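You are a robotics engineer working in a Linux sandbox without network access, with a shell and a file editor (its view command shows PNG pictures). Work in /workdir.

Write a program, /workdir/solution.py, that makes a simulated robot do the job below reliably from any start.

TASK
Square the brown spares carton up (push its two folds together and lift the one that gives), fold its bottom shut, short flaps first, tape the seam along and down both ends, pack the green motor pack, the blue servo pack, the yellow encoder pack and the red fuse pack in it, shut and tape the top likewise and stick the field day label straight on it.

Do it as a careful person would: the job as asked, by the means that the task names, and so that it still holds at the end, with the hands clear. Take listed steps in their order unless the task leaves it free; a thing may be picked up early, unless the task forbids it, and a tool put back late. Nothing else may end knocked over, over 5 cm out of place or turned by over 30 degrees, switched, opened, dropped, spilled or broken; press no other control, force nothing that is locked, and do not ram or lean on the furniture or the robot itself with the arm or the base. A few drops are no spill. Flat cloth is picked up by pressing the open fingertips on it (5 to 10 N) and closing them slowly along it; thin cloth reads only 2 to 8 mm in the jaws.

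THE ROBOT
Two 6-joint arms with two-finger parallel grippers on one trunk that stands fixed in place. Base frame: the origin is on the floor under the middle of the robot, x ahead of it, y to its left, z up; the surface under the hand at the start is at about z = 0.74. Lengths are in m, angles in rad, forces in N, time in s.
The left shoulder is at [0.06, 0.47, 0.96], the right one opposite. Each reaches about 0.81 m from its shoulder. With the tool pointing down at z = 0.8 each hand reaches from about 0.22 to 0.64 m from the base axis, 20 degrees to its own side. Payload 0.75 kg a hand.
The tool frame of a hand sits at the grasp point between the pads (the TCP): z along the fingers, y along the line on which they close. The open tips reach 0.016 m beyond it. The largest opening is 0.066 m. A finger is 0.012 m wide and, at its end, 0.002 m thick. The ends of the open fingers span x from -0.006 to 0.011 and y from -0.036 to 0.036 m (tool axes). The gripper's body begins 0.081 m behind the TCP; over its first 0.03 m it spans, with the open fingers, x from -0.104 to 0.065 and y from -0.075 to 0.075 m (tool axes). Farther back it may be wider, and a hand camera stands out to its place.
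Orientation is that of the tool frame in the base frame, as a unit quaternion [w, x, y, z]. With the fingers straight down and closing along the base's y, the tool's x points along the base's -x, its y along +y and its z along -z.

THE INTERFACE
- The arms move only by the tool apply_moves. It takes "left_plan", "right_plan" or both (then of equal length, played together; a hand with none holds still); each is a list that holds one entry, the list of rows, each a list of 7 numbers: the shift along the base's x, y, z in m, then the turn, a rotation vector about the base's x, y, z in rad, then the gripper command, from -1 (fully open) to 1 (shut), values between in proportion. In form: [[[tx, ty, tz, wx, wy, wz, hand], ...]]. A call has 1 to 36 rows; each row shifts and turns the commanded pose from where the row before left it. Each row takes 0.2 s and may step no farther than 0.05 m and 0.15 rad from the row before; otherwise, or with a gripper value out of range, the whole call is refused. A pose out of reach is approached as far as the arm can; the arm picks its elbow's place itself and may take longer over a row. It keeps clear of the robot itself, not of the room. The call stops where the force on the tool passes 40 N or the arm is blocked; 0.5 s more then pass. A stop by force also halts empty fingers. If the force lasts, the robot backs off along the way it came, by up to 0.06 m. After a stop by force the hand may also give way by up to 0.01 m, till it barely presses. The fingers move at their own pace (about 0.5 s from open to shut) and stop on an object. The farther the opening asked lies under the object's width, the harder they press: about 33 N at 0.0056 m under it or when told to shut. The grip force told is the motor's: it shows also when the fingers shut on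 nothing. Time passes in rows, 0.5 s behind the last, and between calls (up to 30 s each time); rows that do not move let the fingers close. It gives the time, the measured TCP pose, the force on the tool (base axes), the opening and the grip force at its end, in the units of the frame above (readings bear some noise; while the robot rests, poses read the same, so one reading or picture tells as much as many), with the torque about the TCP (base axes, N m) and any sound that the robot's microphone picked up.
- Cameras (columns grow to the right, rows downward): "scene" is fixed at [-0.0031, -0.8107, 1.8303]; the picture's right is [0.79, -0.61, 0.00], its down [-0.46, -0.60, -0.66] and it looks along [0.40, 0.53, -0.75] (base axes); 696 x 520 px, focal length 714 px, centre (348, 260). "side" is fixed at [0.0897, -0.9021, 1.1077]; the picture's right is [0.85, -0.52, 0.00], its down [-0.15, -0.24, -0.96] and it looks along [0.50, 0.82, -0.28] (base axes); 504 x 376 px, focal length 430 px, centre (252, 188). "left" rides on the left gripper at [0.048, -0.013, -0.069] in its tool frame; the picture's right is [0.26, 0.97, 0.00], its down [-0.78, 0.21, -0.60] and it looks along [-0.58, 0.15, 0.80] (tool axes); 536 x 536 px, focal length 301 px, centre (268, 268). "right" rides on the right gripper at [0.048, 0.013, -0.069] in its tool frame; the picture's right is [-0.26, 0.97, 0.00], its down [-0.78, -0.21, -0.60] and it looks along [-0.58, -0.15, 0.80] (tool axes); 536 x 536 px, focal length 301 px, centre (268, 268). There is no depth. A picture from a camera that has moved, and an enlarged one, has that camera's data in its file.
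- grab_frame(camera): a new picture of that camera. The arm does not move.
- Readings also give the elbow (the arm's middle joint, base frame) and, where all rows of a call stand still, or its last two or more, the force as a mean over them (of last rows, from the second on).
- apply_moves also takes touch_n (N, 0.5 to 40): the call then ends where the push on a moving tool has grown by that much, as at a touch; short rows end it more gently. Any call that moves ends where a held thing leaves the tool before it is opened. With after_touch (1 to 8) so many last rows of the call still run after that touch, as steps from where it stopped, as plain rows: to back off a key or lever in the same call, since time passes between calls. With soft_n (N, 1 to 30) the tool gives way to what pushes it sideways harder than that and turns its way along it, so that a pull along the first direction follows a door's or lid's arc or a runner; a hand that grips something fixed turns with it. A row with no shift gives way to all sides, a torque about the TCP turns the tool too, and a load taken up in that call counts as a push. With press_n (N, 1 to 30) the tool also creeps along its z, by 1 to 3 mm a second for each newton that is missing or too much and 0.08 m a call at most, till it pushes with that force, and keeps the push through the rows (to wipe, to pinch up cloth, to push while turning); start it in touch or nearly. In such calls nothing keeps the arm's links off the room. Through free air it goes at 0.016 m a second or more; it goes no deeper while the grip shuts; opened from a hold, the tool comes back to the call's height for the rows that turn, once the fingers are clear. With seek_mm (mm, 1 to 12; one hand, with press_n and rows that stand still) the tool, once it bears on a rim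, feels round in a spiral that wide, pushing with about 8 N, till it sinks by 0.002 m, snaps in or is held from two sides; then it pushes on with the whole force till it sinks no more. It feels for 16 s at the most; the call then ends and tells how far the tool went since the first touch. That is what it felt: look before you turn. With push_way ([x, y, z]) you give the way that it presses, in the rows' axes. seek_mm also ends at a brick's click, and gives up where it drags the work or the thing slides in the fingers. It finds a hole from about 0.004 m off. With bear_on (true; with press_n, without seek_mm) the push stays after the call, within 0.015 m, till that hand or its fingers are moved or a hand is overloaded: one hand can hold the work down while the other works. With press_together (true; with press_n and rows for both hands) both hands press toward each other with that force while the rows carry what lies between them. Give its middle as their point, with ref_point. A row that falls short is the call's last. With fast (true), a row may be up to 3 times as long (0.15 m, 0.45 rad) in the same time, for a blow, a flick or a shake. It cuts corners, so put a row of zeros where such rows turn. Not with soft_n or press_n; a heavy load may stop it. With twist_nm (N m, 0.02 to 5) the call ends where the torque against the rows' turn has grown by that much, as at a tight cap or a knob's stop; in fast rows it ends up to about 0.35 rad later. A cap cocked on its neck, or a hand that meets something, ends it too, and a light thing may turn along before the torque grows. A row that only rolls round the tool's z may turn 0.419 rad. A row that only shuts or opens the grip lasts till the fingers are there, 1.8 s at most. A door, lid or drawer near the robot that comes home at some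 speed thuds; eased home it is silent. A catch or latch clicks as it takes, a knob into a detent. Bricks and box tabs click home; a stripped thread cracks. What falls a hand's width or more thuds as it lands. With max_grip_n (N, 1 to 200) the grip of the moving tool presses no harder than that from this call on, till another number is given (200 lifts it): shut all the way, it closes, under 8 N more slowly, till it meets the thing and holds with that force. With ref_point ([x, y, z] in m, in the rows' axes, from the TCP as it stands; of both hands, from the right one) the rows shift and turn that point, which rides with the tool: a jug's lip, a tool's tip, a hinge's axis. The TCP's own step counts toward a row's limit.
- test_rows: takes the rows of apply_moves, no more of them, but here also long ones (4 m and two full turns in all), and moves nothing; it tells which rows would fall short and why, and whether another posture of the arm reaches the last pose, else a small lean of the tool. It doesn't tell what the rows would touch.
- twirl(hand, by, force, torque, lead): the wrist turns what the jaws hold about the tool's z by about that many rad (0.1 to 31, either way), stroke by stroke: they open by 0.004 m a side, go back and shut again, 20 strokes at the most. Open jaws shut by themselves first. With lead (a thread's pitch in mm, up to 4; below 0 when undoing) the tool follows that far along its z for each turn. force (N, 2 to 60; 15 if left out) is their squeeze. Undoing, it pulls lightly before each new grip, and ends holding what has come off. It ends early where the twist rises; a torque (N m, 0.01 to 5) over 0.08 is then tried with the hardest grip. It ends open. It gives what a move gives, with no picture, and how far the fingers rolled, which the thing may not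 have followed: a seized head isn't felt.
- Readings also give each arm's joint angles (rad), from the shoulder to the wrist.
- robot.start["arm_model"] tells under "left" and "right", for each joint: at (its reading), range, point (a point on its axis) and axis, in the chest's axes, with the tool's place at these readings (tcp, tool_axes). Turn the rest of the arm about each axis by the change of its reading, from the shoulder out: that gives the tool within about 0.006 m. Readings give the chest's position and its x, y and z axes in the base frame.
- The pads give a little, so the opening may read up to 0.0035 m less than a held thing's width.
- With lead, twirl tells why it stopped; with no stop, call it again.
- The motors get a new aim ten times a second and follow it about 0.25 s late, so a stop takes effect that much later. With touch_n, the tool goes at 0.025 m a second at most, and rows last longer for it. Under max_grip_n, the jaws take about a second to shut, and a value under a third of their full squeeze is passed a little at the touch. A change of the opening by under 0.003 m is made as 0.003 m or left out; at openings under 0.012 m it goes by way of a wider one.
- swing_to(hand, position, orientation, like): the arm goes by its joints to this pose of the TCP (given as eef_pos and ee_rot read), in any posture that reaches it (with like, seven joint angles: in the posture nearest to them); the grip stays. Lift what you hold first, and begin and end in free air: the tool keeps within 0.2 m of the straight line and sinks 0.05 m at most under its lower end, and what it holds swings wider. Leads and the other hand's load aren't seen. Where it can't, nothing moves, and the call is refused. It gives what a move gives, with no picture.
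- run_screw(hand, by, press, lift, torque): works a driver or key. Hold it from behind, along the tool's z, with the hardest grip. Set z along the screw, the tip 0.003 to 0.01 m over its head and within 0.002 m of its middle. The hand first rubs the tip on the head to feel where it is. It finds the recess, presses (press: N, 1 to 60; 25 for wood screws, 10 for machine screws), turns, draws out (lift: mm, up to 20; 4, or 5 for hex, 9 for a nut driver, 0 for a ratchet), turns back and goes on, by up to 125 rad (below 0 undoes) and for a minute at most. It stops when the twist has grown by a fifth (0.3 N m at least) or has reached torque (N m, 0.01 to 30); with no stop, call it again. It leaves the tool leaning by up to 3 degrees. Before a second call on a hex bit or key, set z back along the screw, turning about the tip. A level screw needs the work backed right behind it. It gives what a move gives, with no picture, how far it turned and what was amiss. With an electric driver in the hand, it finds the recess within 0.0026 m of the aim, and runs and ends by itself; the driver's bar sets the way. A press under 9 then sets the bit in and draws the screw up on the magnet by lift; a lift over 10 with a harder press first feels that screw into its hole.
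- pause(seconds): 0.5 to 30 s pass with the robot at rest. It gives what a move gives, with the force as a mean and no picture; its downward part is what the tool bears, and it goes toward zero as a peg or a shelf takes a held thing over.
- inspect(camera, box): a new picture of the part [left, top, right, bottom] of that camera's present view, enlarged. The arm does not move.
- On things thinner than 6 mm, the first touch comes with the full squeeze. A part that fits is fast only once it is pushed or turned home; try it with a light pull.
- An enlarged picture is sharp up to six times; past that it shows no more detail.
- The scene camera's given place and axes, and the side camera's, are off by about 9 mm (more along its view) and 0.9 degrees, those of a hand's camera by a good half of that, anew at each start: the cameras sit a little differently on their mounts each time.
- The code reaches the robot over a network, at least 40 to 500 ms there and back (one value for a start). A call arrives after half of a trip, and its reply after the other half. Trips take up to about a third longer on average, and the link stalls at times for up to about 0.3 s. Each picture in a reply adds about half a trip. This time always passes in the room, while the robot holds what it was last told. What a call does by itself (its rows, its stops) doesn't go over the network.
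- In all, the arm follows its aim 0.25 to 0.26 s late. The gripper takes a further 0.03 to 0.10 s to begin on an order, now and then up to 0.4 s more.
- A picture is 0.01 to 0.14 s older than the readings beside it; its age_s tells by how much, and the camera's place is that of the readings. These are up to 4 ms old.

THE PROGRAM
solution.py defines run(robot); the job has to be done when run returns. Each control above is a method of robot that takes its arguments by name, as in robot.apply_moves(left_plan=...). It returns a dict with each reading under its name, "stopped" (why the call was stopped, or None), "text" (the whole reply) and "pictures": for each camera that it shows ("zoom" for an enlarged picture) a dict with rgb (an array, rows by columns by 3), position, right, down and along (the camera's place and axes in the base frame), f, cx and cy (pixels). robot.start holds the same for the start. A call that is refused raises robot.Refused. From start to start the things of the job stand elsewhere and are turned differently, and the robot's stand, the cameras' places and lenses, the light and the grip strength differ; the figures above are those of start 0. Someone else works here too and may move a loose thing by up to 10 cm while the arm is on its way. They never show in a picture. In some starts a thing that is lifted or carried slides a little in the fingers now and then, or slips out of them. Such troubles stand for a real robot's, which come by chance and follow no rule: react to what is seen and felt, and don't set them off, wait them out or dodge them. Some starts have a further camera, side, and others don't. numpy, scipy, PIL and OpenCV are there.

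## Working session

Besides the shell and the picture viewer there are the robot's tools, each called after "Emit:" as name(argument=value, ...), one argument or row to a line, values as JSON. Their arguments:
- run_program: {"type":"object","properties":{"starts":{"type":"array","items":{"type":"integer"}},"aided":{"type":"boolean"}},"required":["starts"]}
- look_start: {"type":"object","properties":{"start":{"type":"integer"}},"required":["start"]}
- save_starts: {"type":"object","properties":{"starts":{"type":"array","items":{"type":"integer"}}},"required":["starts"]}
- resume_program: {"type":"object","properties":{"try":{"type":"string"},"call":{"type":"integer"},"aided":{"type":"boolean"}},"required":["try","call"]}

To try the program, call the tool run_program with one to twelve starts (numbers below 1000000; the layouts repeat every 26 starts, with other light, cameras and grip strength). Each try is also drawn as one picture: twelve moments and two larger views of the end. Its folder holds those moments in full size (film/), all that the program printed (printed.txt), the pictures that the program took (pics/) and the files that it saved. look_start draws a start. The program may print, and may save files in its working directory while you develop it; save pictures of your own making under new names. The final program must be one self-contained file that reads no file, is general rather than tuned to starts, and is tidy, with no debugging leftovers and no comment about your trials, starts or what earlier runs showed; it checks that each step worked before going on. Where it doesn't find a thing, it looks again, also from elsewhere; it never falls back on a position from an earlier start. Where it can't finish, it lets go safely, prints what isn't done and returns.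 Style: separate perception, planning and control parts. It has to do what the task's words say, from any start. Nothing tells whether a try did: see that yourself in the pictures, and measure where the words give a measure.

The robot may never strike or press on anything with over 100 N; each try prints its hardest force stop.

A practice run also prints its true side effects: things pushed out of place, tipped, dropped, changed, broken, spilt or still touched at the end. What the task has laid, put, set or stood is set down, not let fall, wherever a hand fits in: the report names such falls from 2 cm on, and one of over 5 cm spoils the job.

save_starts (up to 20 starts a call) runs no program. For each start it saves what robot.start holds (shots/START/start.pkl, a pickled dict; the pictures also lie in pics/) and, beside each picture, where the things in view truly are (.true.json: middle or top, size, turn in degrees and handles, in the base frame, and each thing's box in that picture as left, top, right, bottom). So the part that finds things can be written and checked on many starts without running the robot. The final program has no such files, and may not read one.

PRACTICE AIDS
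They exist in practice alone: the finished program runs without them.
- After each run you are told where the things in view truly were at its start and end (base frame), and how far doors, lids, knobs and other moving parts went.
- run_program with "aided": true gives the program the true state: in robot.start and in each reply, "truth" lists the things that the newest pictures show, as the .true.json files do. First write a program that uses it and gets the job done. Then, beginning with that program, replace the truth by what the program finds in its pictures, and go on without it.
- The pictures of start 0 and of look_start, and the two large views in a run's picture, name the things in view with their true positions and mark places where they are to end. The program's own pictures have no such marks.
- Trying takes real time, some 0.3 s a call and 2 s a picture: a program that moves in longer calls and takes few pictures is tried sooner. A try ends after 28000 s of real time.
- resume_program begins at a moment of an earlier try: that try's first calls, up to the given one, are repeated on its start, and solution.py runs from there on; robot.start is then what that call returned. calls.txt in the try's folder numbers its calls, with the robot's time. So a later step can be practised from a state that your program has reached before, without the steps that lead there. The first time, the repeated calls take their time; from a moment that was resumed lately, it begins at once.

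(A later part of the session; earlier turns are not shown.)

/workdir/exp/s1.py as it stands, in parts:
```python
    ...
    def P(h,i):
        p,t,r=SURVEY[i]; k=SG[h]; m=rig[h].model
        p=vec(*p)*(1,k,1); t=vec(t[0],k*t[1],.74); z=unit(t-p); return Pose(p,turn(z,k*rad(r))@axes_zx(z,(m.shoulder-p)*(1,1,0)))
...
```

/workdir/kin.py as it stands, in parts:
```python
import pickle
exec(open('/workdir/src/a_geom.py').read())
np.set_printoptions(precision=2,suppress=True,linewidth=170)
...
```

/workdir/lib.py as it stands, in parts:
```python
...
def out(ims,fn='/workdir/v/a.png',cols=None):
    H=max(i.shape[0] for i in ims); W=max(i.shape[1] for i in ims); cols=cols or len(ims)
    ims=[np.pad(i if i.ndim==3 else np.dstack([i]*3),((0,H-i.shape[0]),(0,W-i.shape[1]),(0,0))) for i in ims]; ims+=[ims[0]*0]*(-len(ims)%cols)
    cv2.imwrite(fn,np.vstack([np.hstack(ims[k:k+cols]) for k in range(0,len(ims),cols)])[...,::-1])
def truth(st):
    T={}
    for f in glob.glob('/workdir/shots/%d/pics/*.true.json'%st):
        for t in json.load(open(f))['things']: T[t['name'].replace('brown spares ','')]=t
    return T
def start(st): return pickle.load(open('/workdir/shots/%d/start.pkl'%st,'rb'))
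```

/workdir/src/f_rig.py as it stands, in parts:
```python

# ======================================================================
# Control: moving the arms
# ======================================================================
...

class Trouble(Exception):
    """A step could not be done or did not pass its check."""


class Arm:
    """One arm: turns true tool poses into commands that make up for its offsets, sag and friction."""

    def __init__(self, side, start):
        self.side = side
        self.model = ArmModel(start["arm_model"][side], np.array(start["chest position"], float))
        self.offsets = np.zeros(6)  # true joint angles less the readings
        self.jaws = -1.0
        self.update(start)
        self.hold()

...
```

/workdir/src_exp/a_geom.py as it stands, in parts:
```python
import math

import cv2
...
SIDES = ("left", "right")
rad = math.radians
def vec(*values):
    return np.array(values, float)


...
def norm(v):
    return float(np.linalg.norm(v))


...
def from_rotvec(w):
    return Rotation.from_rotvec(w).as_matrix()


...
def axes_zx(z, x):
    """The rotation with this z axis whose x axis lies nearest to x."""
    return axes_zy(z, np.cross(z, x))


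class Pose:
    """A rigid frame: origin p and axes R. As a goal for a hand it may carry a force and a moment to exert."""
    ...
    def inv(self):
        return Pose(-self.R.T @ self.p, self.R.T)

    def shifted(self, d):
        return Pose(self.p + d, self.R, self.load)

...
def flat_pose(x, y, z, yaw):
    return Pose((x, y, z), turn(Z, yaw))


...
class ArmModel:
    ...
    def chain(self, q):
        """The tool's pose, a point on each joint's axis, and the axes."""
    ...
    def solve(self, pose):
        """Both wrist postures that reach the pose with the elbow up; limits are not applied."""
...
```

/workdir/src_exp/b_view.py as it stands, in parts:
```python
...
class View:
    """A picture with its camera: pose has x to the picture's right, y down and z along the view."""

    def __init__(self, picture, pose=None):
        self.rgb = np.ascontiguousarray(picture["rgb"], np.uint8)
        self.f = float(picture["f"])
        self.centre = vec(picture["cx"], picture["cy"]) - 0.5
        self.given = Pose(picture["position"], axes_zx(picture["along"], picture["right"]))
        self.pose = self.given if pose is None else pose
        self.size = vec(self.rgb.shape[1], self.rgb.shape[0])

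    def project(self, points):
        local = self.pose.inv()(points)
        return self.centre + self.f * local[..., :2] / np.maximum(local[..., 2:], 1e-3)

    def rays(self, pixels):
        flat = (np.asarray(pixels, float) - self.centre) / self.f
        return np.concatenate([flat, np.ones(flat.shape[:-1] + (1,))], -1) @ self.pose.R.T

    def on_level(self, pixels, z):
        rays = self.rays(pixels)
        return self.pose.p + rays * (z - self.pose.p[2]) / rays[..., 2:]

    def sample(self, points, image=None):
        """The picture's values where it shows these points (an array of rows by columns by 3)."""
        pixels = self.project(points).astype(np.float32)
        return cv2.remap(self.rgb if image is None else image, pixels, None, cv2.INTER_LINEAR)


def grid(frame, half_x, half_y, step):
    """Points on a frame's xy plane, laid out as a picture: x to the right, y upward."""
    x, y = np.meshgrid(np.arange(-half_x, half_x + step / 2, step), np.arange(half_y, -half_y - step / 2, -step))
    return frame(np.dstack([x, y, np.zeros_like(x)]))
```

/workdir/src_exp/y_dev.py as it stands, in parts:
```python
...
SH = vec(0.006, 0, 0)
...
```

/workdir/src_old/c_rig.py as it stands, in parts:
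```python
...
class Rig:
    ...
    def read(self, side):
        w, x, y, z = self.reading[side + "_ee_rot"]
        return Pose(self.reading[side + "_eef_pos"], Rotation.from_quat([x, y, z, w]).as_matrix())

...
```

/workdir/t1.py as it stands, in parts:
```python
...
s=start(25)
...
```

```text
truly, at the end (base frame, m): brown spares carton middle [0.47, -0.275, 0.742], turned -90.0 degrees; green motor pack middle [0.338, 0.01, 0.76], turned -12.0 degrees; brown spares carton inside top [0.425, -0.275, 0.818], turned -90.0 degrees; blue servo pack middle [0.452, -0.125, 0.757], turned -175.0 degrees; yellow encoder pack middle [0.337, -0.09, 0.759], turned 120.0 degrees; red fuse pack middle [0.369, 0.132, 0.752], turned -57.0 degrees; field day label middle [0.575, -0.03, 0.815], turned -90.0 degrees; brown spares carton back bottom flap middle [0.381, -0.425, 0.751], turned to 0.0 degrees (shut 90.0, open 0.0); brown spares carton front bottom flap middle [0.381, -0.275, 0.742], turned to 0.0 degrees (shut 90.0, open 0.0); brown spares carton left bottom flap middle [0.385, -0.24, 0.748], turned to 0.0 degrees (shut 90.0, open 0.0); brown spares carton back wall middle [0.47, -0.425, 0.751], turned to 178.0 degrees (shut 90.0, open 0.0); brown spares carton right bottom flap middle [0.385, -0.46, 0.744], turned to -0.0 degrees (shut 90.0, open 0.0); brown spares carton left wall middle [0.47, -0.24, 0.748], turned to 2.0 degrees (shut 90.0, open 0.0); brown spares carton right wall middle [0.47, -0.46, 0.744], turned to 2.0 degrees (shut 90.0, open 0.0); brown spares carton back top flap middle [0.559, -0.425, 0.751], turned to 0.0 degrees (shut 90.0, open 0.0); brown spares carton left top flap middle [0.555, -0.24, 0.748], turned to 0.0 degrees (shut 90.0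, open 0.0)
truly, parts that move: brown spares carton back bottom flap turns from 90 (shut) to 0 (open) degrees: 0 at the start, 0 to 0 on the way, 0 at the end; brown spares carton back wall turns from 90 (shut) to 0 (open) degrees: 178 at the start, 178 to 178 on the way, 178 at the end; brown spares carton right bottom flap turns from 90 (shut) to 0 (open) degrees: -0 at the start, -0 to -0 on the way, -0 at the end; brown spares carton front bottom flap turns from 90 (shut) to 0 (open) degrees: 0 at the start, 0 to 0 on the way, 0 at the end; brown spares carton right wall turns from 90 (shut) to 0 (open) degrees: 2 at the start, 2 to 2 on the way, 2 at the end; brown spares carton left bottom flap turns from 90 (shut) to 0 (open) degrees: 0 at the start, 0 to 0 on the way, 0 at the end; brown spares carton left wall turns from 90 (shut) to 0 (open) degrees: 2 at the start, 2 to 2 on the way, 2 at the end; brown spares carton back top flap turns from 90 (shut) to 0 (open) degrees: 0 at the start, 0 to 0 on the way, 0 at the end
45.5

start 11: the program ran to its end; ended at 45 s after 43 calls; force stops 0; side effects: none; picture: runs/056_start11/film.png
truly, at the start (base frame, m): brown spares carton middle [0.374, -0.148, 0.742], turned -86.0 degrees; green motor pack middle [0.437, 0.055, 0.76], turned -91.0 degrees; brown spares carton inside top [0.33, -0.151, 0.818], turned -86.0 degrees; blue servo pack middle [0.375, 0.181, 0.757], turned -74.0 degrees; yellow encoder pack middle [0.445, 0.279, 0.759], turned -98.0 degrees; red fuse pack middle [0.508, 0.139, 0.752], turned -73.0 degrees; field day label middle [0.58, 0.079, 0.815], turned -87.0 degrees; brown spares carton left bottom flap middle [0.287, -0.118, 0.748], turned to 0.0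 degrees (shut 90.0, open 0.0); brown spares carton front bottom flap middle [0.285, -0.153, 0.742], turned to 0.0 degrees (shut 90.0, open 0.0); brown spares carton left wall middle [0.372, -0.113, 0.748], turned to 2.0 degrees (shut 90.0, open 0.0); brown spares carton back bottom flap middle [0.295, -0.303, 0.751], turned to 0.0 degrees (shut 90.0, open 0.0); brown spares carton left top flap middle [0.456, -0.107, 0.748], turned to 0.0 degrees (shut 90.0, open 0.0); brown spares carton back wall middle [0.384, -0.297, 0.751], turned to 178.0 degrees (shut 90.0, open 0.0); brown spares carton front top flap middle [0.463, -0.142, 0.742], turned to 0.0 degrees (shut 90.0, open 0.0); parcel tape roll middle [0.58, 0.33, 0.764], turned 90.0 degrees; label feeder middle [0.616, 0.08, 0.777], turned -87.0 degrees
truly, at the end (base frame, m): brown spares carton middle [0.374, -0.148, 0.742], turned -86.0 degrees; green motor pack middle [0.437, 0.055, 0.76], turned -91.0 degrees; brown spares carton inside top [0.33, -0.151, 0.818], turned -86.0 degrees; blue servo pack middle [0.375, 0.181, 0.757], turned -74.0 degrees; yellow encoder pack middle [0.445, 0.279, 0.759], turned -98.0 degrees; red fuse pack middle [0.508, 0.139, 0.752], turned -73.0 degrees; field day label middle [0.58, 0.079, 0.815], turned -87.0 degrees; brown spares carton back wall middle [0.384, -0.297, 0.751], turned to 178.0 degrees (shut 90.0, open 0.0); brown spares carton right wall middle [0.386, -0.332, 0.744], turned to 2.0 degrees (shut 90.0, open 0.0); brown spares carton back bottom flap middle [0.295, -0.303, 0.751], turned to 0.0 degrees (shut 90.0, open 0.0); brown spares carton right bottom flap middle [0.301, -0.338, 0.744], turned to -0.0 degrees (shut 90.0, open 0.0); brown spares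 carton back top flap middle [0.473, -0.291, 0.751], turned to 0.0 degrees (shut 90.0, open 0.0); brown spares carton right top flap middle [0.471, -0.327, 0.744], turned to -0.0 degrees (shut 90.0, open 0.0); red tape gun middle [0.501, -0.483, 0.769], turned 0.0 degrees; brown spares carton front bottom flap middle [0.285, -0.153, 0.742], turned to 0.0 degrees (shut 90.0, open 0.0); brown spares carton left wall middle [0.372, -0.113, 0.748], turned to 2.0 degrees (shut 90.0, open 0.0)
truly, parts that move: brown spares carton left bottom flap turns from 90 (shut) to 0 (open) degrees: 0 at the start, 0 to 0 on the way, 0 at the end; brown spares carton front bottom flap turns from 90 (shut) to 0 (open) degrees: 0 at the start, 0 to 0 on the way, 0 at the end; brown spares carton left wall turns from 90 (shut) to 0 (open) degrees: 2 at the start, 2 to 2 on the way, 2 at the end; brown spares carton back bottom flap turns from 90 (shut) to 0 (open) degrees: 0 at the start, 0 to 0 on the way, 0 at the end; brown spares carton left top flap turns from 90 (shut) to 0 (open) degrees: 0 at the start, 0 to 0 on the way, 0 at the end; brown spares carton back wall turns from 90 (shut) to 0 (open) degrees: 178 at the start, 178 to 178 on the way, 178 at the end; brown spares carton front top flap turns from 90 (shut) to 0 (open) degrees: 0 at the start, 0 to 0 on the way, 0 at the end; brown spares carton right wall turns from 90 (shut) to 0 (open) degrees: 2 at the start, 2 to 2 on the way, 2 at the end
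44.0

start 12: the program ran to its end; ended at 45 s after 43 calls; force stops 0; side effects: none; picture: runs/056_start12/film.png
truly, at the start (base frame, m): brown spares carton middle [0.406, -0.107, 0.742], turned -96.0 degrees; green motor pack middle [0.362, 0.069, 0.76], turned -13.0 degrees; brown spares carton inside top [0.361, -0.102, 0.818], turned -96.0 degrees; blue servo pack middle [0.494, 0.073, 0.757], turned 157.0 degrees; yellow encoder pack middle [0.361, 0.151, 0.759], turned -4.0 degrees; red fuse pack middle [0.616, -0.061, 0.752], turned 177.0 degrees; field day label middle [0.583, 0.187, 0.815], turned -77.0 degrees; brown spares carton front bottom flap middle [0.317, -0.097, 0.742], turned to 0.0 degrees (shut 90.0, open 0.0); brown spares carton left bottom flap middle [0.325, -0.062, 0.748], turned to 0.0 degrees (shut 90.0, open 0.0); brown spares carton left wall middle [0.41, -0.072, 0.748], turned to 2.0 degrees (shut 90.0, open 0.0); brown spares carton back bottom flap middle [0.301, -0.246, 0.751], turned to 0.0 degrees (shut 90.0, open 0.0); brown spares carton back wall middle [0.389, -0.256, 0.751], turned to 178.0 degrees (shut 90.0, open 0.0); brown spares carton left top flap middle [0.494, -0.081, 0.748], turned to 0.0 degrees (shut 90.0, open 0.0); brown spares carton front top flap middle [0.494, -0.117, 0.742], turned to 0.0 degrees (shut 90.0, open 0.0); brown spares carton back top flap middle [0.477, -0.266, 0.751], turned to 0.0 degrees (shut 90.0, open 0.0); label feeder middle [0.619, 0.195, 0.777], turned -77.0 degrees
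truly, at the end (base frame, m): brown spares carton middle [0.406, -0.107, 0.742], turned -96.0 degrees; green motor pack middle [0.362, 0.069, 0.76], turned -13.0 degrees; brown spares carton inside top [0.361, -0.102, 0.818], turned -96.0 degrees; blue servo pack middle [0.494, 0.073, 0.757], turned 157.0 degrees; yellow encoder pack middle [0.361, 0.151, 0.759], turned -4.0 degrees; red fuse pack middle [0.616, -0.061, 0.752], turned 177.0 degrees; field day label middle [0.583, 0.187, 0.815], turned -77.0 degrees; brown spares carton back wall middle [0.389, -0.256, 0.751], turned to 178.0 degrees (shut 90.0, open 0.0); brown spares carton back bottom flap middle [0.301, -0.246, 0.751], turned to 0.0 degrees (shut 90.0, open 0.0); brown spares carton back top flap middle [0.477, -0.266, 0.751], turned to 0.0 degrees (shut 90.0, open 0.0); brown spares carton front bottom flap middle [0.317, -0.097, 0.742], turned to 0.0 degrees (shut 90.0, open 0.0); parcel tape roll middle [0.58, 0.38, 0.764], turned 90.0 degrees; brown spares carton front top flap middle [0.494, -0.117, 0.742], turned to 0.0 degrees (shut 90.0, open 0.0); brown spares carton left wall middle [0.41, -0.072, 0.748], turned to 2.0 degrees (shut 90.0, open 0.0); brown spares carton left bottom flap middle [0.325, -0.062, 0.748], turned to 0.0 degrees (shut 90.0, open 0.0); red tape gun middle [0.593, -0.497, 0.769], turned -1.0 degrees
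truly, parts that move: brown spares carton front bottom flap turns from 90 (shut) to 0 (open) degrees: 0 at the start, 0 to 0 on the way, 0 at the end; brown spares carton left bottom flap turns from 90 (shut) to 0 (open) degrees: 0 at the start, 0 to 0 on the way, 0 at the end; brown spares carton left wall turns from 90 (shut) to 0 (open) degrees: 2 at the start, 2 to 2 on the way, 2 at the end; brown spares carton back bottom flap turns from 90 (shut) to 0 (open) degrees: 0 at the start, 0 to 0 on the way, 0 at the end; brown spares carton back wall turns from 90 (shut) to 0 (open) degrees: 178 at the start, 178 to 178 on the way, 178 at the end; brown spares carton left top flap turns from 90 (shut) to 0 (open) degrees: 0 at the start, 0 to 0 on the way, 0 at the end; brown spares carton front top flap turns from 90 (shut) to 0 (open) degrees: 0 at the start, 0 to 0 on the way, 0 at the end; brown spares carton back top flap turns from 90 (shut) to 0 (open) degrees: 0 at the start, 0 to 0 on the way, 0 at the end
44.5

start 13: the program ran to its end; ended at 43 s after 43 calls; force stops 0; side effects: none; picture: runs/056_start13/film.png
truly, at the start (base frame, m): green motor pack middle [0.353, 0.005, 0.76], turned -99.0 degrees; brown spares carton inside top [0.488, -0.206, 0.818], turned -145.0 degrees; blue servo pack middle [0.343, -0.109, 0.757], turned -13.0 degrees; yellow encoder pack middle [0.369, 0.156, 0.759], turned -156.0 degrees; red fuse pack middle [0.465, 0.024, 0.752], turned 93.0 degrees; field day label middle [0.59, -0.005, 0.815], turned -73.0 degrees; brown spares carton back wall middle [0.39, -0.328, 0.751], turned to 178.0 degrees (shut 90.0, open 0.0); brown spares carton right wall middle [0.361, -0.348, 0.744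], turned to 2.0 degrees (shut 90.0, open 0.0); brown spares carton back bottom flap middle [0.34, -0.254, 0.751], turned to 0.0 degrees (shut 90.0, open 0.0); brown spares carton right bottom flap middle [0.313, -0.277, 0.744], turned to -0.0 degrees (shut 90.0, open 0.0); brown spares carton back top flap middle [0.441, -0.401, 0.751], turned to 0.0 degrees (shut 90.0, open 0.0); brown spares carton right top flap middle [0.41, -0.417, 0.744], turned to -0.0 degrees (shut 90.0, open 0.0); brown spares carton front bottom flap middle [0.463, -0.169, 0.742], turned to 0.0 degrees (shut 90.0, open 0.0); brown spares carton left wall middle [0.543, -0.223, 0.748], turned to 2.0 degrees (shut 90.0, open 0.0); brown spares carton front top flap middle [0.564, -0.316, 0.742], turned to 0.0 degrees (shut 90.0, open 0.0); brown spares carton left bottom flap middle [0.494, -0.153, 0.748], turned to 0.0 degrees (shut 90.0, open 0.0)
truly, at the end (base frame, m): green motor pack middle [0.353, 0.005, 0.76], turned -99.0 degrees; brown spares carton inside top [0.488, -0.206, 0.818], turned -145.0 degrees; blue servo pack middle [0.343, -0.109, 0.757], turned -13.0 degrees; yellow encoder pack middle [0.369, 0.156, 0.759], turned -156.0 degrees; red fuse pack middle [0.465, 0.024, 0.752], turned 93.0 degrees; field day label middle [0.59, -0.005, 0.815], turned -73.0 degrees; brown spares carton back wall middle [0.39, -0.328, 0.751], turned to 178.0 degrees (shut 90.0, open 0.0); brown spares carton right wall middle [0.361, -0.348, 0.744], turned to 2.0 degrees (shut 90.0, open 0.0); brown spares carton back bottom flap middle [0.34, -0.254, 0.751], turned to 0.0 degrees (shut 90.0, open 0.0); brown spares carton back top flap middle [0.441, -0.401, 0.751], turned to 0.0 degrees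 (shut 90.0, open 0.0); brown spares carton right bottom flap middle [0.313, -0.277, 0.744], turned to -0.0 degrees (shut 90.0, open 0.0); brown spares carton right top flap middle [0.41, -0.417, 0.744], turned to -0.0 degrees (shut 90.0, open 0.0); brown spares carton front bottom flap middle [0.463, -0.169, 0.742], turned to 0.0 degrees (shut 90.0, open 0.0); brown spares carton front top flap middle [0.564, -0.316, 0.742], turned to 0.0 degrees (shut 90.0, open 0.0); brown spares carton left wall middle [0.543, -0.223, 0.748], turned to 2.0 degrees (shut 90.0, open 0.0); brown spares carton left bottom flap middle [0.494, -0.153, 0.748], turned to 0.0 degrees (shut 90.0, open 0.0)
truly, parts that move: brown spares carton back wall turns from 90 (shut) to 0 (open) degrees: 178 at the start, 178 to 178 on the way, 178 at the end; brown spares carton right wall turns from 90 (shut) to 0 (open) degrees: 2 at the start, 2 to 2 on the way, 2 at the end; brown spares carton back bottom flap turns from 90 (shut) to 0 (open) degrees: 0 at the start, 0 to 0 on the way, 0 at the end; brown spares carton right bottom flap turns from 90 (shut) to 0 (open) degrees: -0 at the start, -0 to -0 on the way, -0 at the end; brown spares carton back top flap turns from 90 (shut) to 0 (open) degrees: 0 at the start, 0 to 0 on the way, 0 at the end; brown spares carton right top flap turns from 90 (shut) to 0 (open) degrees: -0 at the start, -0 to -0 on the way, -0 at the end; brown spares carton front bottom flap turns from 90 (shut) to 0 (open) degrees: 0 at the start, 0 to 0 on the way, 0 at the end; brown spares carton left wall turns from 90 (shut) to 0 (open) degrees: 2 at the start, 2 to 2 on the way, 2 at the end
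43.0

start 17: the program ran to its end; ended at 58 s after 43 calls; force stops 0; side effects: none; picture: runs/056_start17/film.png
truly, at the start (base frame, m): brown spares carton middle [0.453, -0.259, 0.742], turned -30.0 degrees; green motor pack middle [0.363, 0.013, 0.76], turned 78.0 degrees; brown spares carton inside top [0.431, -0.298, 0.818], turned -30.0 degrees; blue servo pack middle [0.486, -0.05, 0.757], turned -49.0 degrees; yellow encoder pack middle [0.322, 0.112, 0.759], turned 163.0 degrees; red fuse pack middle [0.483, 0.172, 0.752], turned 84.0 degrees; field day label middle [0.614, -0.103, 0.815], turned -92.0 degrees; brown spares carton left bottom flap middle [0.38, -0.315, 0.748], turned to 0.0 degrees (shut 90.0, open 0.0); brown spares carton left wall middle [0.423, -0.241, 0.748], turned to 2.0 degrees (shut 90.0, open 0.0); brown spares carton front bottom flap middle [0.408, -0.336, 0.742], turned to 0.0 degrees (shut 90.0, open 0.0); brown spares carton left top flap middle [0.465, -0.168, 0.748], turned to 0.0 degrees (shut 90.0, open 0.0); brown spares carton front top flap middle [0.498, -0.182, 0.742], turned to 0.0 degrees (shut 90.0, open 0.0); brown spares carton back bottom flap middle [0.538, -0.411, 0.751], turned to 0.0 degrees (shut 90.0, open 0.0); brown spares carton back wall middle [0.583, -0.334, 0.751], turned to 178.0 degrees (shut 90.0, open 0.0); brown spares carton back top flap middle [0.627, -0.258, 0.751], turned to 0.0 degrees (shut 90.0, open 0.0); parcel tape roll middle [0.58, 0.18, 0.764], turned 90.0 degrees
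truly, at the end (base frame, m): brown spares carton middle [0.453, -0.259, 0.742], turned -30.0 degrees; green motor pack middle [0.363, 0.013, 0.76], turned 78.0 degrees; brown spares carton inside top [0.431, -0.298, 0.818], turned -30.0 degrees; blue servo pack middle [0.486, -0.05, 0.757], turned -49.0 degrees; yellow encoder pack middle [0.322, 0.112, 0.759], turned 163.0 degrees; red fuse pack middle [0.483, 0.172, 0.752], turned 84.0 degrees; field day label middle [0.614, -0.103, 0.815], turned -92.0 degrees; brown spares carton left bottom flap middle [0.38, -0.315, 0.748], turned to 0.0 degrees (shut 90.0, open 0.0); brown spares carton front bottom flap middle [0.408, -0.336, 0.742], turned to 0.0 degrees (shut 90.0, open 0.0); brown spares carton left wall middle [0.423, -0.241, 0.748], turned to 2.0 degrees (shut 90.0, open 0.0); brown spares carton back bottom flap middle [0.538, -0.411, 0.751], turned to 0.0 degrees (shut 90.0, open 0.0); brown spares carton left top flap middle [0.465, -0.168, 0.748], turned to 0.0 degrees (shut 90.0, open 0.0); brown spares carton back wall middle [0.583, -0.334, 0.751], turned to 178.0 degrees (shut 90.0, open 0.0); brown spares carton front top flap middle [0.498, -0.182, 0.742], turned to 0.0 degrees (shut 90.0, open 0.0); brown spares carton back top flap middle [0.627, -0.258, 0.751], turned to 0.0 degrees (shut 90.0, open 0.0)
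truly, parts that move: brown spares carton left bottom flap turns from 90 (shut) to 0 (open) degrees: 0 at the start, 0 to 0 on the way, 0 at the end; brown spares carton left wall turns from 90 (shut) to 0 (open) degrees: 2 at the start, 2 to 2 on the way, 2 at the end; brown spares carton front bottom flap turns from 90 (shut) to 0 (open) degrees: 0 at the start, 0 to 0 on the way, 0 at the end; brown spares carton left top flap turns from 90 (shut) to 0 (open) degrees: 0 at the start, 0 to 0 on the way, 0 at the end; brown spares carton front top flap turns from 90 (shut) to 0 (open) degrees: 0 at the start, 0 to 0 on the way, 0 at the end; brown spares carton back bottom flap turns from 90 (shut) to 0 (open) degrees: 0 at the start, 0 to 0 on the way, 0 at the end; brown spares carton back wall turns from 90 (shut) to 0 (open) degrees: 178 at the start, 178 to 178 on the way, 178 at the end; brown spares carton back top flap turns from 90 (shut) to 0 (open) degrees: 0 at the start, 0 to 0 on the way, 0 at the end
56.4

start 20: the program ran to its end; ended at 41 s after 43 calls; force stops 0; side effects: none; picture: runs/056_start20/film.png
truly, at the start (base frame, m): brown spares carton middle [0.383, -0.21, 0.742], turned -86.0 degrees; green motor pack middle [0.455, 0.154, 0.76], turned -75.0 degrees; brown spares carton inside top [0.338, -0.213, 0.818], turned -86.0 degrees; blue servo pack middle [0.452, 0.02, 0.757], turned -148.0 degrees; yellow encoder pack middle [0.355, 0.003, 0.759], turned 168.0 degrees; red fuse pack middle [0.34, 0.212, 0.752], turned -112.0 degrees; field day label middle [0.551, 0.03, 0.815], turned -87.0 degrees; brown spares carton back wall middle [0.393, -0.36, 0.751], turned to 178.0 degrees (shut 90.0,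 open 0.0); brown spares carton back top flap middle [0.481, -0.354, 0.751], turned to 0.0 degrees (shut 90.0, open 0.0); brown spares carton right wall middle [0.395, -0.395, 0.744], turned to 2.0 degrees (shut 90.0, open 0.0); brown spares carton right top flap middle [0.48, -0.389, 0.744], turned to -0.0 degrees (shut 90.0, open 0.0); brown spares carton back bottom flap middle [0.304, -0.366, 0.751], turned to 0.0 degrees (shut 90.0, open 0.0); brown spares carton right bottom flap middle [0.31, -0.401, 0.744], turned to -0.0 degrees (shut 90.0, open 0.0); brown spares carton front top flap middle [0.471, -0.205, 0.742], turned to 0.0 degrees (shut 90.0, open 0.0); brown spares carton left wall middle [0.38, -0.175, 0.748], turned to 2.0 degrees (shut 90.0, open 0.0); brown spares carton left top flap middle [0.465, -0.17, 0.748], turned to 0.0 degrees (shut 90.0, open 0.0)
truly, at the end (base frame, m): green motor pack middle [0.455, 0.154, 0.76], turned -75.0 degrees; brown spares carton inside top [0.338, -0.213, 0.818], turned -86.0 degrees; blue servo pack middle [0.452, 0.02, 0.757], turned -148.0 degrees; yellow encoder pack middle [0.355, 0.003, 0.759], turned 168.0 degrees; red fuse pack middle [0.34, 0.212, 0.752], turned -112.0 degrees; field day label middle [0.551, 0.03, 0.815], turned -87.0 degrees; brown spares carton back wall middle [0.393, -0.36, 0.751], turned to 178.0 degrees (shut 90.0, open 0.0); brown spares carton back bottom flap middle [0.304, -0.366, 0.751], turned to 0.0 degrees (shut 90.0, open 0.0); brown spares carton right wall middle [0.395, -0.395, 0.744], turned to 2.0 degrees (shut 90.0, open 0.0); brown spares carton right bottom flap middle [0.31, -0.401, 0.744], turned to -0.0 degrees (shut 90.0, open 0.0); brown spares carton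 back top flap middle [0.481, -0.354, 0.751], turned to 0.0 degrees (shut 90.0, open 0.0); brown spares carton right top flap middle [0.48, -0.389, 0.744], turned to -0.0 degrees (shut 90.0, open 0.0); brown spares carton front bottom flap middle [0.294, -0.216, 0.742], turned to 0.0 degrees (shut 90.0, open 0.0); brown spares carton left wall middle [0.38, -0.175, 0.748], turned to 2.0 degrees (shut 90.0, open 0.0); brown spares carton left bottom flap middle [0.296, -0.181, 0.748], turned to 0.0 degrees (shut 90.0, open 0.0); brown spares carton front top flap middle [0.471, -0.205, 0.742], turned to 0.0 degrees (shut 90.0, open 0.0)
truly, parts that move: brown spares carton back wall turns from 90 (shut) to 0 (open) degrees: 178 at the start, 178 to 178 on the way, 178 at the end; brown spares carton back top flap turns from 90 (shut) to 0 (open) degrees: 0 at the start, 0 to 0 on the way, 0 at the end; brown spares carton right wall turns from 90 (shut) to 0 (open) degrees: 2 at the start, 2 to 2 on the way, 2 at the end; brown spares carton right top flap turns from 90 (shut) to 0 (open) degrees: -0 at the start, -0 to -0 on the way, -0 at the end; brown spares carton back bottom flap turns from 90 (shut) to 0 (open) degrees: 0 at the start, 0 to 0 on the way, 0 at the end; brown spares carton right bottom flap turns from 90 (shut) to 0 (open) degrees: -0 at the start, -0 to -0 on the way, -0 at the end; brown spares carton front top flap turns from 90 (shut) to 0 (open) degrees: 0 at the start, 0 to 0 on the way, 0 at the end; brown spares carton left wall turns from 90 (shut) to 0 (open) degrees: 2 at the start, 2 to 2 on the way, 2 at the end
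41.0

start 24: the program ran to its end; ended at 42 s after 43 calls; force stops 0; side effects: none; picture: runs/056_start24/film.png
truly, at the start (base frame, m): brown spares carton middle [0.484, -0.228, 0.742], turned -121.0 degrees; green motor pack middle [0.374, 0.03, 0.76], turned -94.0 degrees; brown spares carton inside top [0.446, -0.205, 0.818], turned -121.0 degrees; blue servo pack middle [0.451, 0.077, 0.757], turned 84.0 degrees; yellow encoder pack middle [0.443, 0.164, 0.759], turned -89.0 degrees; red fuse pack middle [0.339, 0.149, 0.752], turned 55.0 degrees; field day label middle [0.593, 0.065, 0.815], turned -72.0 degrees; brown spares carton back bottom flap middle [0.331, -0.311, 0.751], turned to 0.0 degrees (shut 90.0, open 0.0); brown spares carton front bottom flap middle [0.408, -0.182, 0.742], turned to 0.0 degrees (shut 90.0, open 0.0); brown spares carton right bottom flap middle [0.317, -0.343, 0.744], turned to -0.0 degrees (shut 90.0, open 0.0); brown spares carton left bottom flap middle [0.429, -0.154, 0.748], turned to 0.0 degrees (shut 90.0, open 0.0); brown spares carton back wall middle [0.408, -0.356, 0.751], turned to 178.0 degrees (shut 90.0, open 0.0); brown spares carton right wall middle [0.39, -0.387, 0.744], turned to 2.0 degrees (shut 90.0, open 0.0); brown spares carton left wall middle [0.502, -0.198, 0.748], turned to 2.0 degrees (shut 90.0, open 0.0); brown spares carton back top flap middle [0.484, -0.402, 0.751], turned to 0.0 degrees (shut 90.0, open 0.0); brown spares carton right top flap middle [0.463, -0.43, 0.744], turned to -0.0 degrees (shut 90.0, open 0.0)
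truly, at the end (base frame, m): brown spares carton middle [0.484, -0.228, 0.742], turned -121.0 degrees; green motor pack middle [0.374, 0.03, 0.76], turned -94.0 degrees; brown spares carton inside top [0.446, -0.205, 0.818], turned -121.0 degrees; blue servo pack middle [0.451, 0.077, 0.757], turned 84.0 degrees; yellow encoder pack middle [0.443, 0.164, 0.759], turned -89.0 degrees; red fuse pack middle [0.339, 0.149, 0.752], turned 55.0 degrees; field day label middle [0.593, 0.065, 0.815], turned -72.0 degrees; brown spares carton back bottom flap middle [0.331, -0.311, 0.751], turned to 0.0 degrees (shut 90.0, open 0.0); brown spares carton back wall middle [0.408, -0.356, 0.751], turned to 178.0 degrees (shut 90.0, open 0.0); brown spares carton right bottom flap middle [0.317, -0.343, 0.744], turned to -0.0 degrees (shut 90.0, open 0.0); brown spares carton right wall middle [0.39, -0.387, 0.744], turned to 2.0 degrees (shut 90.0, open 0.0); brown spares carton back top flap middle [0.484, -0.402, 0.751], turned to 0.0 degrees (shut 90.0, open 0.0); brown spares carton right top flap middle [0.463, -0.43, 0.744], turned to -0.0 degrees (shut 90.0, open 0.0); brown spares carton front bottom flap middle [0.408, -0.182, 0.742], turned to 0.0 degrees (shut 90.0, open 0.0); brown spares carton left bottom flap middle [0.429, -0.154, 0.748], turned to 0.0 degrees (shut 90.0, open 0.0); brown spares carton left wall middle [0.502, -0.198, 0.748], turned to 2.0 degrees (shut 90.0, open 0.0)
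truly, parts that move: brown spares carton back bottom flap turns from 90 (shut) to 0 (open) degrees: 0 at the start, 0 to 0 on the way, 0 at the end; brown spares carton front bottom flap turns from 90 (shut) to 0 (open) degrees: 0 at the start, 0 to 0 on the way, 0 at the end; brown spares carton right bottom flap turns from 90 (shut) to 0 (open) degrees: -0 at the start, -0 to -0 on the way, -0 at the end; brown spares carton left bottom flap turns from 90 (shut) to 0 (open) degrees: 0 at the start, 0 to 0 on the way, 0 at the end; brown spares carton back wall turns from 90 (shut) to 0 (open) degrees: 178 at the start, 178 to 178 on the way, 178 at the end; brown spares carton right wall turns from 90 (shut) to 0 (open) degrees: 2 at the start, 2 to 2 on the way, 2 at the end; brown spares carton left wall turns from 90 (shut) to 0 (open) degrees: 2 at the start, 2 to 2 on the way, 2 at the end; brown spares carton back top flap turns from 90 (shut) to 0 (open) degrees: 0 at the start, 0 to 0 on the way, 0 at the end
41.5
```

```bash
cd /workdir && cat > t2.py <<'E'
exec(open('lib.py').read())
import sys
S=pickle.load(open('runs/056_start%s/shots.pkl'%sys.argv[1],'rb'))
out([cv2.resize(s['pic']['rgb'],(230,230),interpolation=cv2.INTER_AREA) for s in sorted(S,key=lambda s:s['camera'])],cols=7)
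E
python3 t2.py 3
```

```text
(no output)
```

View /workdir/v/a.png

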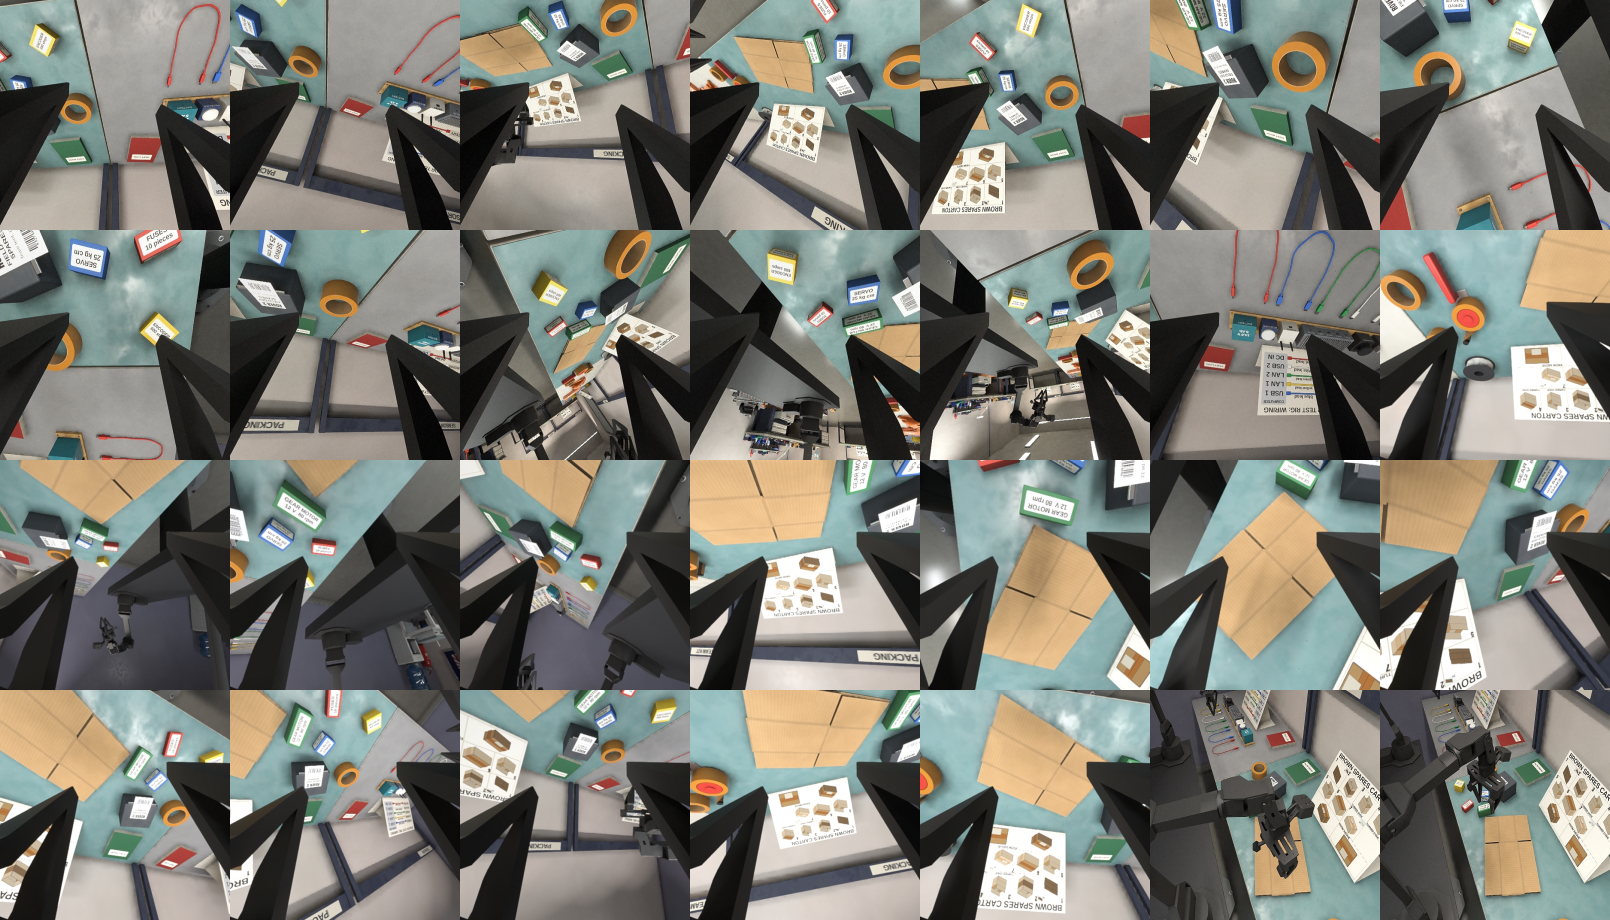

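```bash
cd /workdir && cat > src/c_view.py <<'E'


# ======================================================================
# Perception: pictures and their cameras
# ======================================================================

# A finger as its own camera sees it, in the tool frame with the jaws shut.
FINGER_OUTLINE = np.array([(x, y, z) for z, xs, ys in ((0.018, (-0.006, 0.012), (-0.002, 0.005)),
                                                       (-0.05, (-0.03, 0.026), (-0.002, 0.034)))
                           for x in xs for y in ys])


class View:
    """A picture with its camera: pose has x to the picture's right, y down and z along the view."""

    def __init__(self, picture, camera, arm=None):
        self.rgb = np.ascontiguousarray(picture["rgb"], np.uint8)
        self.camera = camera
        self.f = float(picture["f"])
        self.centre = vec(picture["cx"], picture["cy"]) - 0.5
        self.pose = self.given = Pose(picture["position"], axes_zx(picture["along"], picture["right"]))
        self.clear = np.ones(self.rgb.shape[:2], np.uint8)
        if arm is not None:
            self.read, self.mount = arm.read, arm.reported.inv() * self.given
            for sign in (1, -1):
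                finger = arm.reported((FINGER_OUTLINE + Y * arm.gap / 2) * vec(1, sign, 1))
                cv2.fillConvexPoly(self.clear, cv2.convexHull(self.project(finger).astype(np.int32)), 0)
            dark = cv2.blur(self.rgb.max(2), (3, 3)) < 70
            self.clear[dark & (cv2.erode(self.clear, np.ones((61, 61))) == 0)] = 0

    def project(self, points):
        local = self.pose.inv()(points)
        return self.centre + self.f * local[..., :2] / np.maximum(local[..., 2:], 1e-3)

    def rays(self, pixels):
        """Directions through pixels, in the camera's axes."""
        flat = (np.asarray(pixels, float) - self.centre) / self.f
        return np.concatenate([flat, np.ones(flat.shape[:-1] + (1,))], -1)

    def on_level(self, pixels, z):
        rays = self.rays(pixels) @ self.pose.R.T
        return self.pose.p + rays * (z - self.pose.p[2]) / rays[..., 2:]

    def sample(self, points, image=None):
        """The picture's values where it shows these points (an array of rows by columns by 3)."""
        pixels = self.project(points).astype(np.float32)
        return cv2.remap(self.rgb if image is None else image, pixels, None, cv2.INTER_LINEAR)


def grid(frame, half_x, half_y, step):
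    """Points on a frame's xy plane, laid out as a picture: x to the right, y upward."""
    x, y = np.meshgrid(np.arange(-half_x, half_x + step / 2, step), np.arange(half_y, -half_y - step / 2, -step))
    return frame(np.dstack([x, y, np.zeros_like(x)]))


def matched_rays(views):
    """Features that two pictures share, as the pictures' numbers and the rays in each camera's axes."""
    sift, contrast = cv2.SIFT_create(1500, contrastThreshold=0.012), cv2.createCLAHE(2.0, (6, 6))
    features = []
    for view in views:
        grey = contrast.apply(cv2.cvtColor(view.rgb, cv2.COLOR_RGB2GRAY))
        points, marks = sift.detectAndCompute(grey, cv2.erode(view.clear, np.ones((13, 13))))
        if len(points) > 20:
            rays = view.rays(np.array([p.pt for p in points]) - 0.25)
            features.append((views.index(view), rays, np.sqrt(marks / marks.sum(1, keepdims=True))))
    found = []
    for (i, rays_i, marks_i), (j, rays_j, marks_j) in itertools.combinations(features, 2):
        a, b = views[i].pose, views[j].pose
        if norm(b.p - a.p) < 0.04:
            continue
        distance = 2 - 2 * marks_i @ marks_j.T
        best, two = distance.argmin(1), np.partition(distance, 1, 1)
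        sure = (two[:, 0] < 0.6 * two[:, 1]) & (distance.argmin(0)[best] == np.arange(len(best)))
        u, v = rays_i[sure], rays_j[best[sure]]
        u, v = (w[np.abs(skew(u @ a.R.T, v @ b.R.T, b.p - a.p)) < 0.2] for w in (u, v))
        if len(u) >= 12:
            _, fits = cv2.findEssentialMat(u[:, :2], v[:, :2], np.eye(3), cv2.RANSAC, 0.999, 0.004)
            if fits is not None and fits.sum() >= 10:
                keep = np.flatnonzero(fits)
                keep = keep[::1 + len(keep) // 80]
                found.append((np.full(len(keep), i), np.full(len(keep), j), u[keep], v[keep]))
    if len(found) < len(views):
        raise Trouble("the pictures have too little in common to calibrate the arms")
    return [np.concatenate(part) for part in zip(*found)]


def skew(u, v, base):
    """The angle by which rays from two cameras, a base apart, miss each other."""
    u, v = (w / np.linalg.norm(w, axis=1, keepdims=True) for w in (u, v))
    across_u, across_v = np.cross(base, u), np.cross(base, v)
    return (across_u * v).sum(1) / np.sqrt((across_u ** 2 + across_v ** 2).sum(1))


class Calibration:
    """The joints' offsets and the cameras' misplacements, found from features that pictures share."""

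    SPREAD = np.array([np.radians([1.5, 0.7, 0.7, 3, 1.5, 3])] * 2
                      + [[0.004, 0.004, 0.008, 0.009, 0.009, 0.009]] * 2 + [[0.01, 0.01, 0.015, 0.017, 0.017, 0.017]])
    CAMERAS = SIDES + ("scene",)

    def __init__(self, models):
        self.models = models
        self.errors = np.zeros_like(self.SPREAD)

    def offsets(self, side):
        return self.errors[SIDES.index(side)].copy()

    def place(self, view):
        pose = view.given
        if view.camera in SIDES:
            pose = self.models[view.camera].chain(view.read + self.offsets(view.camera))[0] * view.mount
        error = self.errors[2 + self.CAMERAS.index(view.camera)]
        view.pose = pose * Pose(error[:3], from_rotvec(error[3:]))
        return view

    def fit(self, views):
        """Returns the median miss of the features' rays, in rad."""
        i, j, u, v = matched_rays(views)

        def misses(x):
            self.errors = x.reshape(self.SPREAD.shape) * self.SPREAD
            p = np.array([self.place(view).pose.p for view in views])
            R = np.array([view.pose.R for view in views])
            return skew(np.einsum("nij,nj->ni", R[i], u), np.einsum("nij,nj->ni", R[j], v), p[j] - p[i])

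        x = np.zeros(self.SPREAD.size)
        for scale in (0.08, 0.04, 0.02, 0.01, 0.005, 0.003, 0.002, 0.002, 0.0015, 0.0015):
            miss = misses(x)
            slope = np.column_stack([(misses(x + 1e-4 * e) - miss) / 1e-4 for e in np.eye(len(x))])
            weighted = slope.T / (scale ** 2 + miss ** 2) / 10
            x = x - np.linalg.solve(weighted @ slope + np.eye(len(x)), weighted @ miss + x)
        return float(np.median(np.abs(misses(x))))
E
python3 - <<'E'
import re
s=open('/workdir/src/a_geom.py').read()
s=s.replace("import math\n","import itertools\nimport math\n",1)
s=s.replace('''# ======================================================================
# Geometry''','''
class Trouble(Exception):
    """A step could not be done or did not pass its check."""


# ======================================================================
# Geometry''',1)
open('/workdir/src/a_geom.py','w').write(s)
s=open('/workdir/src/f_rig.py').read()
s=s.replace('''class Trouble(Exception):
    """A step could not be done or did not pass its check."""


''','')
open('/workdir/src/f_rig.py','w').write(s)
E
cat >> lib.py <<'E'
from types import SimpleNamespace as NS
SV=[0,2,3,5,8,9,11,12,13,17,20,24]
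def survey(st,cal=True):
    S=pickle.load(open('/workdir/runs/056_start%d/shots.pkl'%st,'rb')); s=start(st)
    V=[View(x['pic'],x['camera'],NS(read=x['read'],reported=Pose(*x['reported']),gap=0.066) if x['read'] is not None else None) for x in S]
    C=Calibration({h:Arm(h,s).model for h in SIDES})
    if cal:
        C.errors=pickle.load(open('/workdir/cal/e%d.pkl'%st,'rb'))
        for v in V: C.place(v)
    return V,C
E
cat > t3.py <<'E'
exec(open('lib.py').read())
import time,sys
for st in SV:
    V,C=survey(st,False); t=time.time(); m=C.fit(V); t=time.time()-t; pickle.dump(C.errors,open('cal/e%d.pkl'%st,'wb'))
    i,j,u,v=matched_rays(V)
    p=np.array([w.pose.p for w in V]); R=np.array([w.pose.R for w in V]); a=np.einsum('nij,nj->ni',R[i],u); b=np.einsum('nij,nj->ni',R[j],v); n=np.cross(a,b)
    d=(np.cross(p[j]-p[i],b)*n).sum(1)/(n*n).sum(1); P=p[i]+a*d[:,None]; ok=(np.abs(skew(a,b,p[j]-p[i]))<0.002)&(np.linalg.norm(n,axis=1)>0.2)
    T=truth(st); o=''
    for k,tt in T.items():
        if 'pack' in k or 'day label' in k:
            B=flat_pose(*tt['centre'],rad(tt['yaw'])).shifted(SH); l=B.inv()(P[ok]); mm=(np.abs(l[:,:2])<np.array(tt['size'][:2])/2-0.006).all(1)
            if mm.sum()>3: o+=' %s %.1f'%(k[0],1000*(np.median(P[ok][mm,2])-tt['centre'][2]-tt['size'][2]/2))
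    cam=np.array([w.camera for w in V]); cnt=[((cam[i]==x)&(cam[j]==y)|(cam[i]==y)&(cam[j]==x)).sum() for x,y in (('left','left'),('right','right'),('left','right'),('left','scene'),('right','scene'))]
    print(st,'%.1fs miss %.2fpx'%(t,m*301),*cnt,np.degrees(C.errors[:2]).round(1).tolist(),(C.errors[2:4,:3]*1000).round().tolist(),o)
E
python3 t3.py
```

```text
0 6.8s miss 0.28px 808 1151 687 146 671 [[-1.7, -0.2, 0.2, 4.9, -0.9, -0.6], [-0.8, 0.2, -0.1, 1.4, -0.0, 2.3]] [[-5.0, -1.0, 9.0], [-3.0, 1.0, -1.0]]  g -1.1 b -1.3 y -2.0 r -2.3 f -4.8
2 5.7s miss 0.24px 1074 1055 1520 347 66 [[-0.3, -0.3, 0.0, 0.8, -1.3, 0.3], [0.8, -0.6, 0.5, -2.3, -1.7, -2.1]] [[8.0, -6.0, -7.0], [1.0, -3.0, 9.0]]  g 2.6 b 2.6 y 2.2 r 1.6 f 4.9
3 5.6s miss 0.33px 356 1291 419 245 436 [[0.8, 0.3, 0.1, -1.5, 0.7, 3.3], [0.2, -0.0, 0.1, -1.4, 3.1, 2.8]] [[2.0, -1.0, 3.0], [-2.0, 2.0, 5.0]]  g 1.6 b 0.6 y -6.7 r -0.5 f -2.2
5 4.8s miss 0.26px 699 888 469 215 513 [[0.3, -0.2, 0.2, 0.4, -0.6, -0.6], [-0.9, -0.1, -0.1, 2.1, 1.1, -0.4]] [[0.0, 1.0, 5.0], [0.0, -1.0, -3.0]]  g -0.2 b 2.9 y 0.5 r 1.6 f 5.1
8 5.0s miss 0.23px 704 1094 638 147 611 [[-0.0, -0.3, -0.2, 2.3, -1.5, 2.8], [-0.0, -0.2, 0.2, -1.7, 0.6, 3.1]] [[-4.0, -4.0, 9.0], [-6.0, 1.0, 4.0]]  g -0.3 b 0.8 y 0.3 r 0.5 f 2.5
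9 5.1s miss 0.29px 565 1369 730 384 545 [[0.5, -0.3, 0.3, -3.6, 1.1, -1.1], [1.9, 0.3, -0.7, -3.5, -0.7, 1.6]] [[6.0, 1.0, -0.0], [-2.0, 4.0, -0.0]]  g 0.8 b 1.9 y 1.3 r 3.1 f 3.5
11 5.4s miss 0.22px 838 632 1015 835 573 [[0.1, -0.6, 0.2, -0.4, -1.1, 1.7], [-0.7, -0.1, 0.0, 1.4, -0.8, -0.4]] [[-3.0, 2.0, 3.0], [-0.0, 0.0, 9.0]]  g 1.4 b 0.8 y 1.5 r 1.9 f 3.6
12 5.9s miss 0.27px 1172 1051 1651 563 413 [[-0.7, 0.3, -0.3, 2.2, -1.6, 1.2], [-1.0, -0.1, -0.1, 1.1, -0.1, -2.5]] [[-0.0, 1.0, -2.0], [-3.0, 2.0, -1.0]]  g -1.5 b -2.2 y -4.5 r -1.7 f 0.4
13 4.7s miss 0.28px 673 599 537 254 413 [[-0.3, 0.3, -0.2, 1.1, -1.8, 3.7], [1.0, 0.4, -0.3, -3.6, -0.9, -1.4]] [[-1.0, -3.0, -7.0], [1.0, -1.0, -5.0]]  g -1.4 b -1.2 y -1.8 r -1.5 f -1.4
17 4.8s miss 0.25px 610 947 758 315 458 [[0.7, -0.2, 0.3, -1.7, 0.1, -1.2], [-0.5, -0.2, 0.2, 0.4, 1.2, -3.6]] [[4.0, -1.0, -5.0], [-2.0, 0.0, 8.0]]  g 0.5 b 0.8 y -0.2 r 2.0 f 2.0
20 6.0s miss 0.42px 912 541 698 272 466 [[0.4, 0.1, -0.1, -2.0, -0.1, 0.8], [1.8, 0.2, -0.4, -5.0, -0.5, 0.2]] [[1.0, -1.0, -14.0], [-2.0, -1.0, -7.0]]  g 2.1 b 1.6 y -0.5 r 1.9 f 3.5
24 6.1s miss 0.24px 639 563 621 211 473 [[-1.2, -0.0, -0.7, 2.0, 1.3, 0.0], [1.0, 0.3, -0.7, -1.7, -1.2, -1.4]] [[4.0, -0.0, -6.0], [-1.0, -2.0, -1.0]]  g 2.5 b 2.7 y 2.5 r 4.8 f 4.2
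```

```bash
cd /workdir && cat > t4.py <<'E'
exec(open('lib.py').read())
ims=[]
for st in SV:
    V,C=survey(st); o=''
    for h in SIDES:
        W=[v for v in V if v.camera==h]; g=np.sort([v.rgb.mean(2) for v in W],0)[-4:].mean(0).astype(np.float32)
        v=W[0]; T=C.models[h].chain(v.read+C.offsets(h))[0]
        # view the plane z=0.016 of the tool
        row=[]
        for sg in (1,-1):
            im=v.sample(grid(T*Pose((0.002,sg*0.034,0.016)),0.012,0.008,0.0002),g); im=np.dstack([np.clip(im*1.4,0,255).astype(np.uint8)]*3).copy()
            cv2.line(im,(60,0),(60,80),(255,0,0),1); cv2.line(im,(0,40),(120,40),(255,0,0),1); row.append(im)
        im=np.vstack(row); cv2.putText(im,'%d%s'%(st,h[0]),(2,12),0,0.45,(255,255,0)); ims.append((h,im))
out([i for h,i in sorted(ims,key=lambda x:x[0])],cols=12)
E
python3 t4.py
```

```text
(no output)
```

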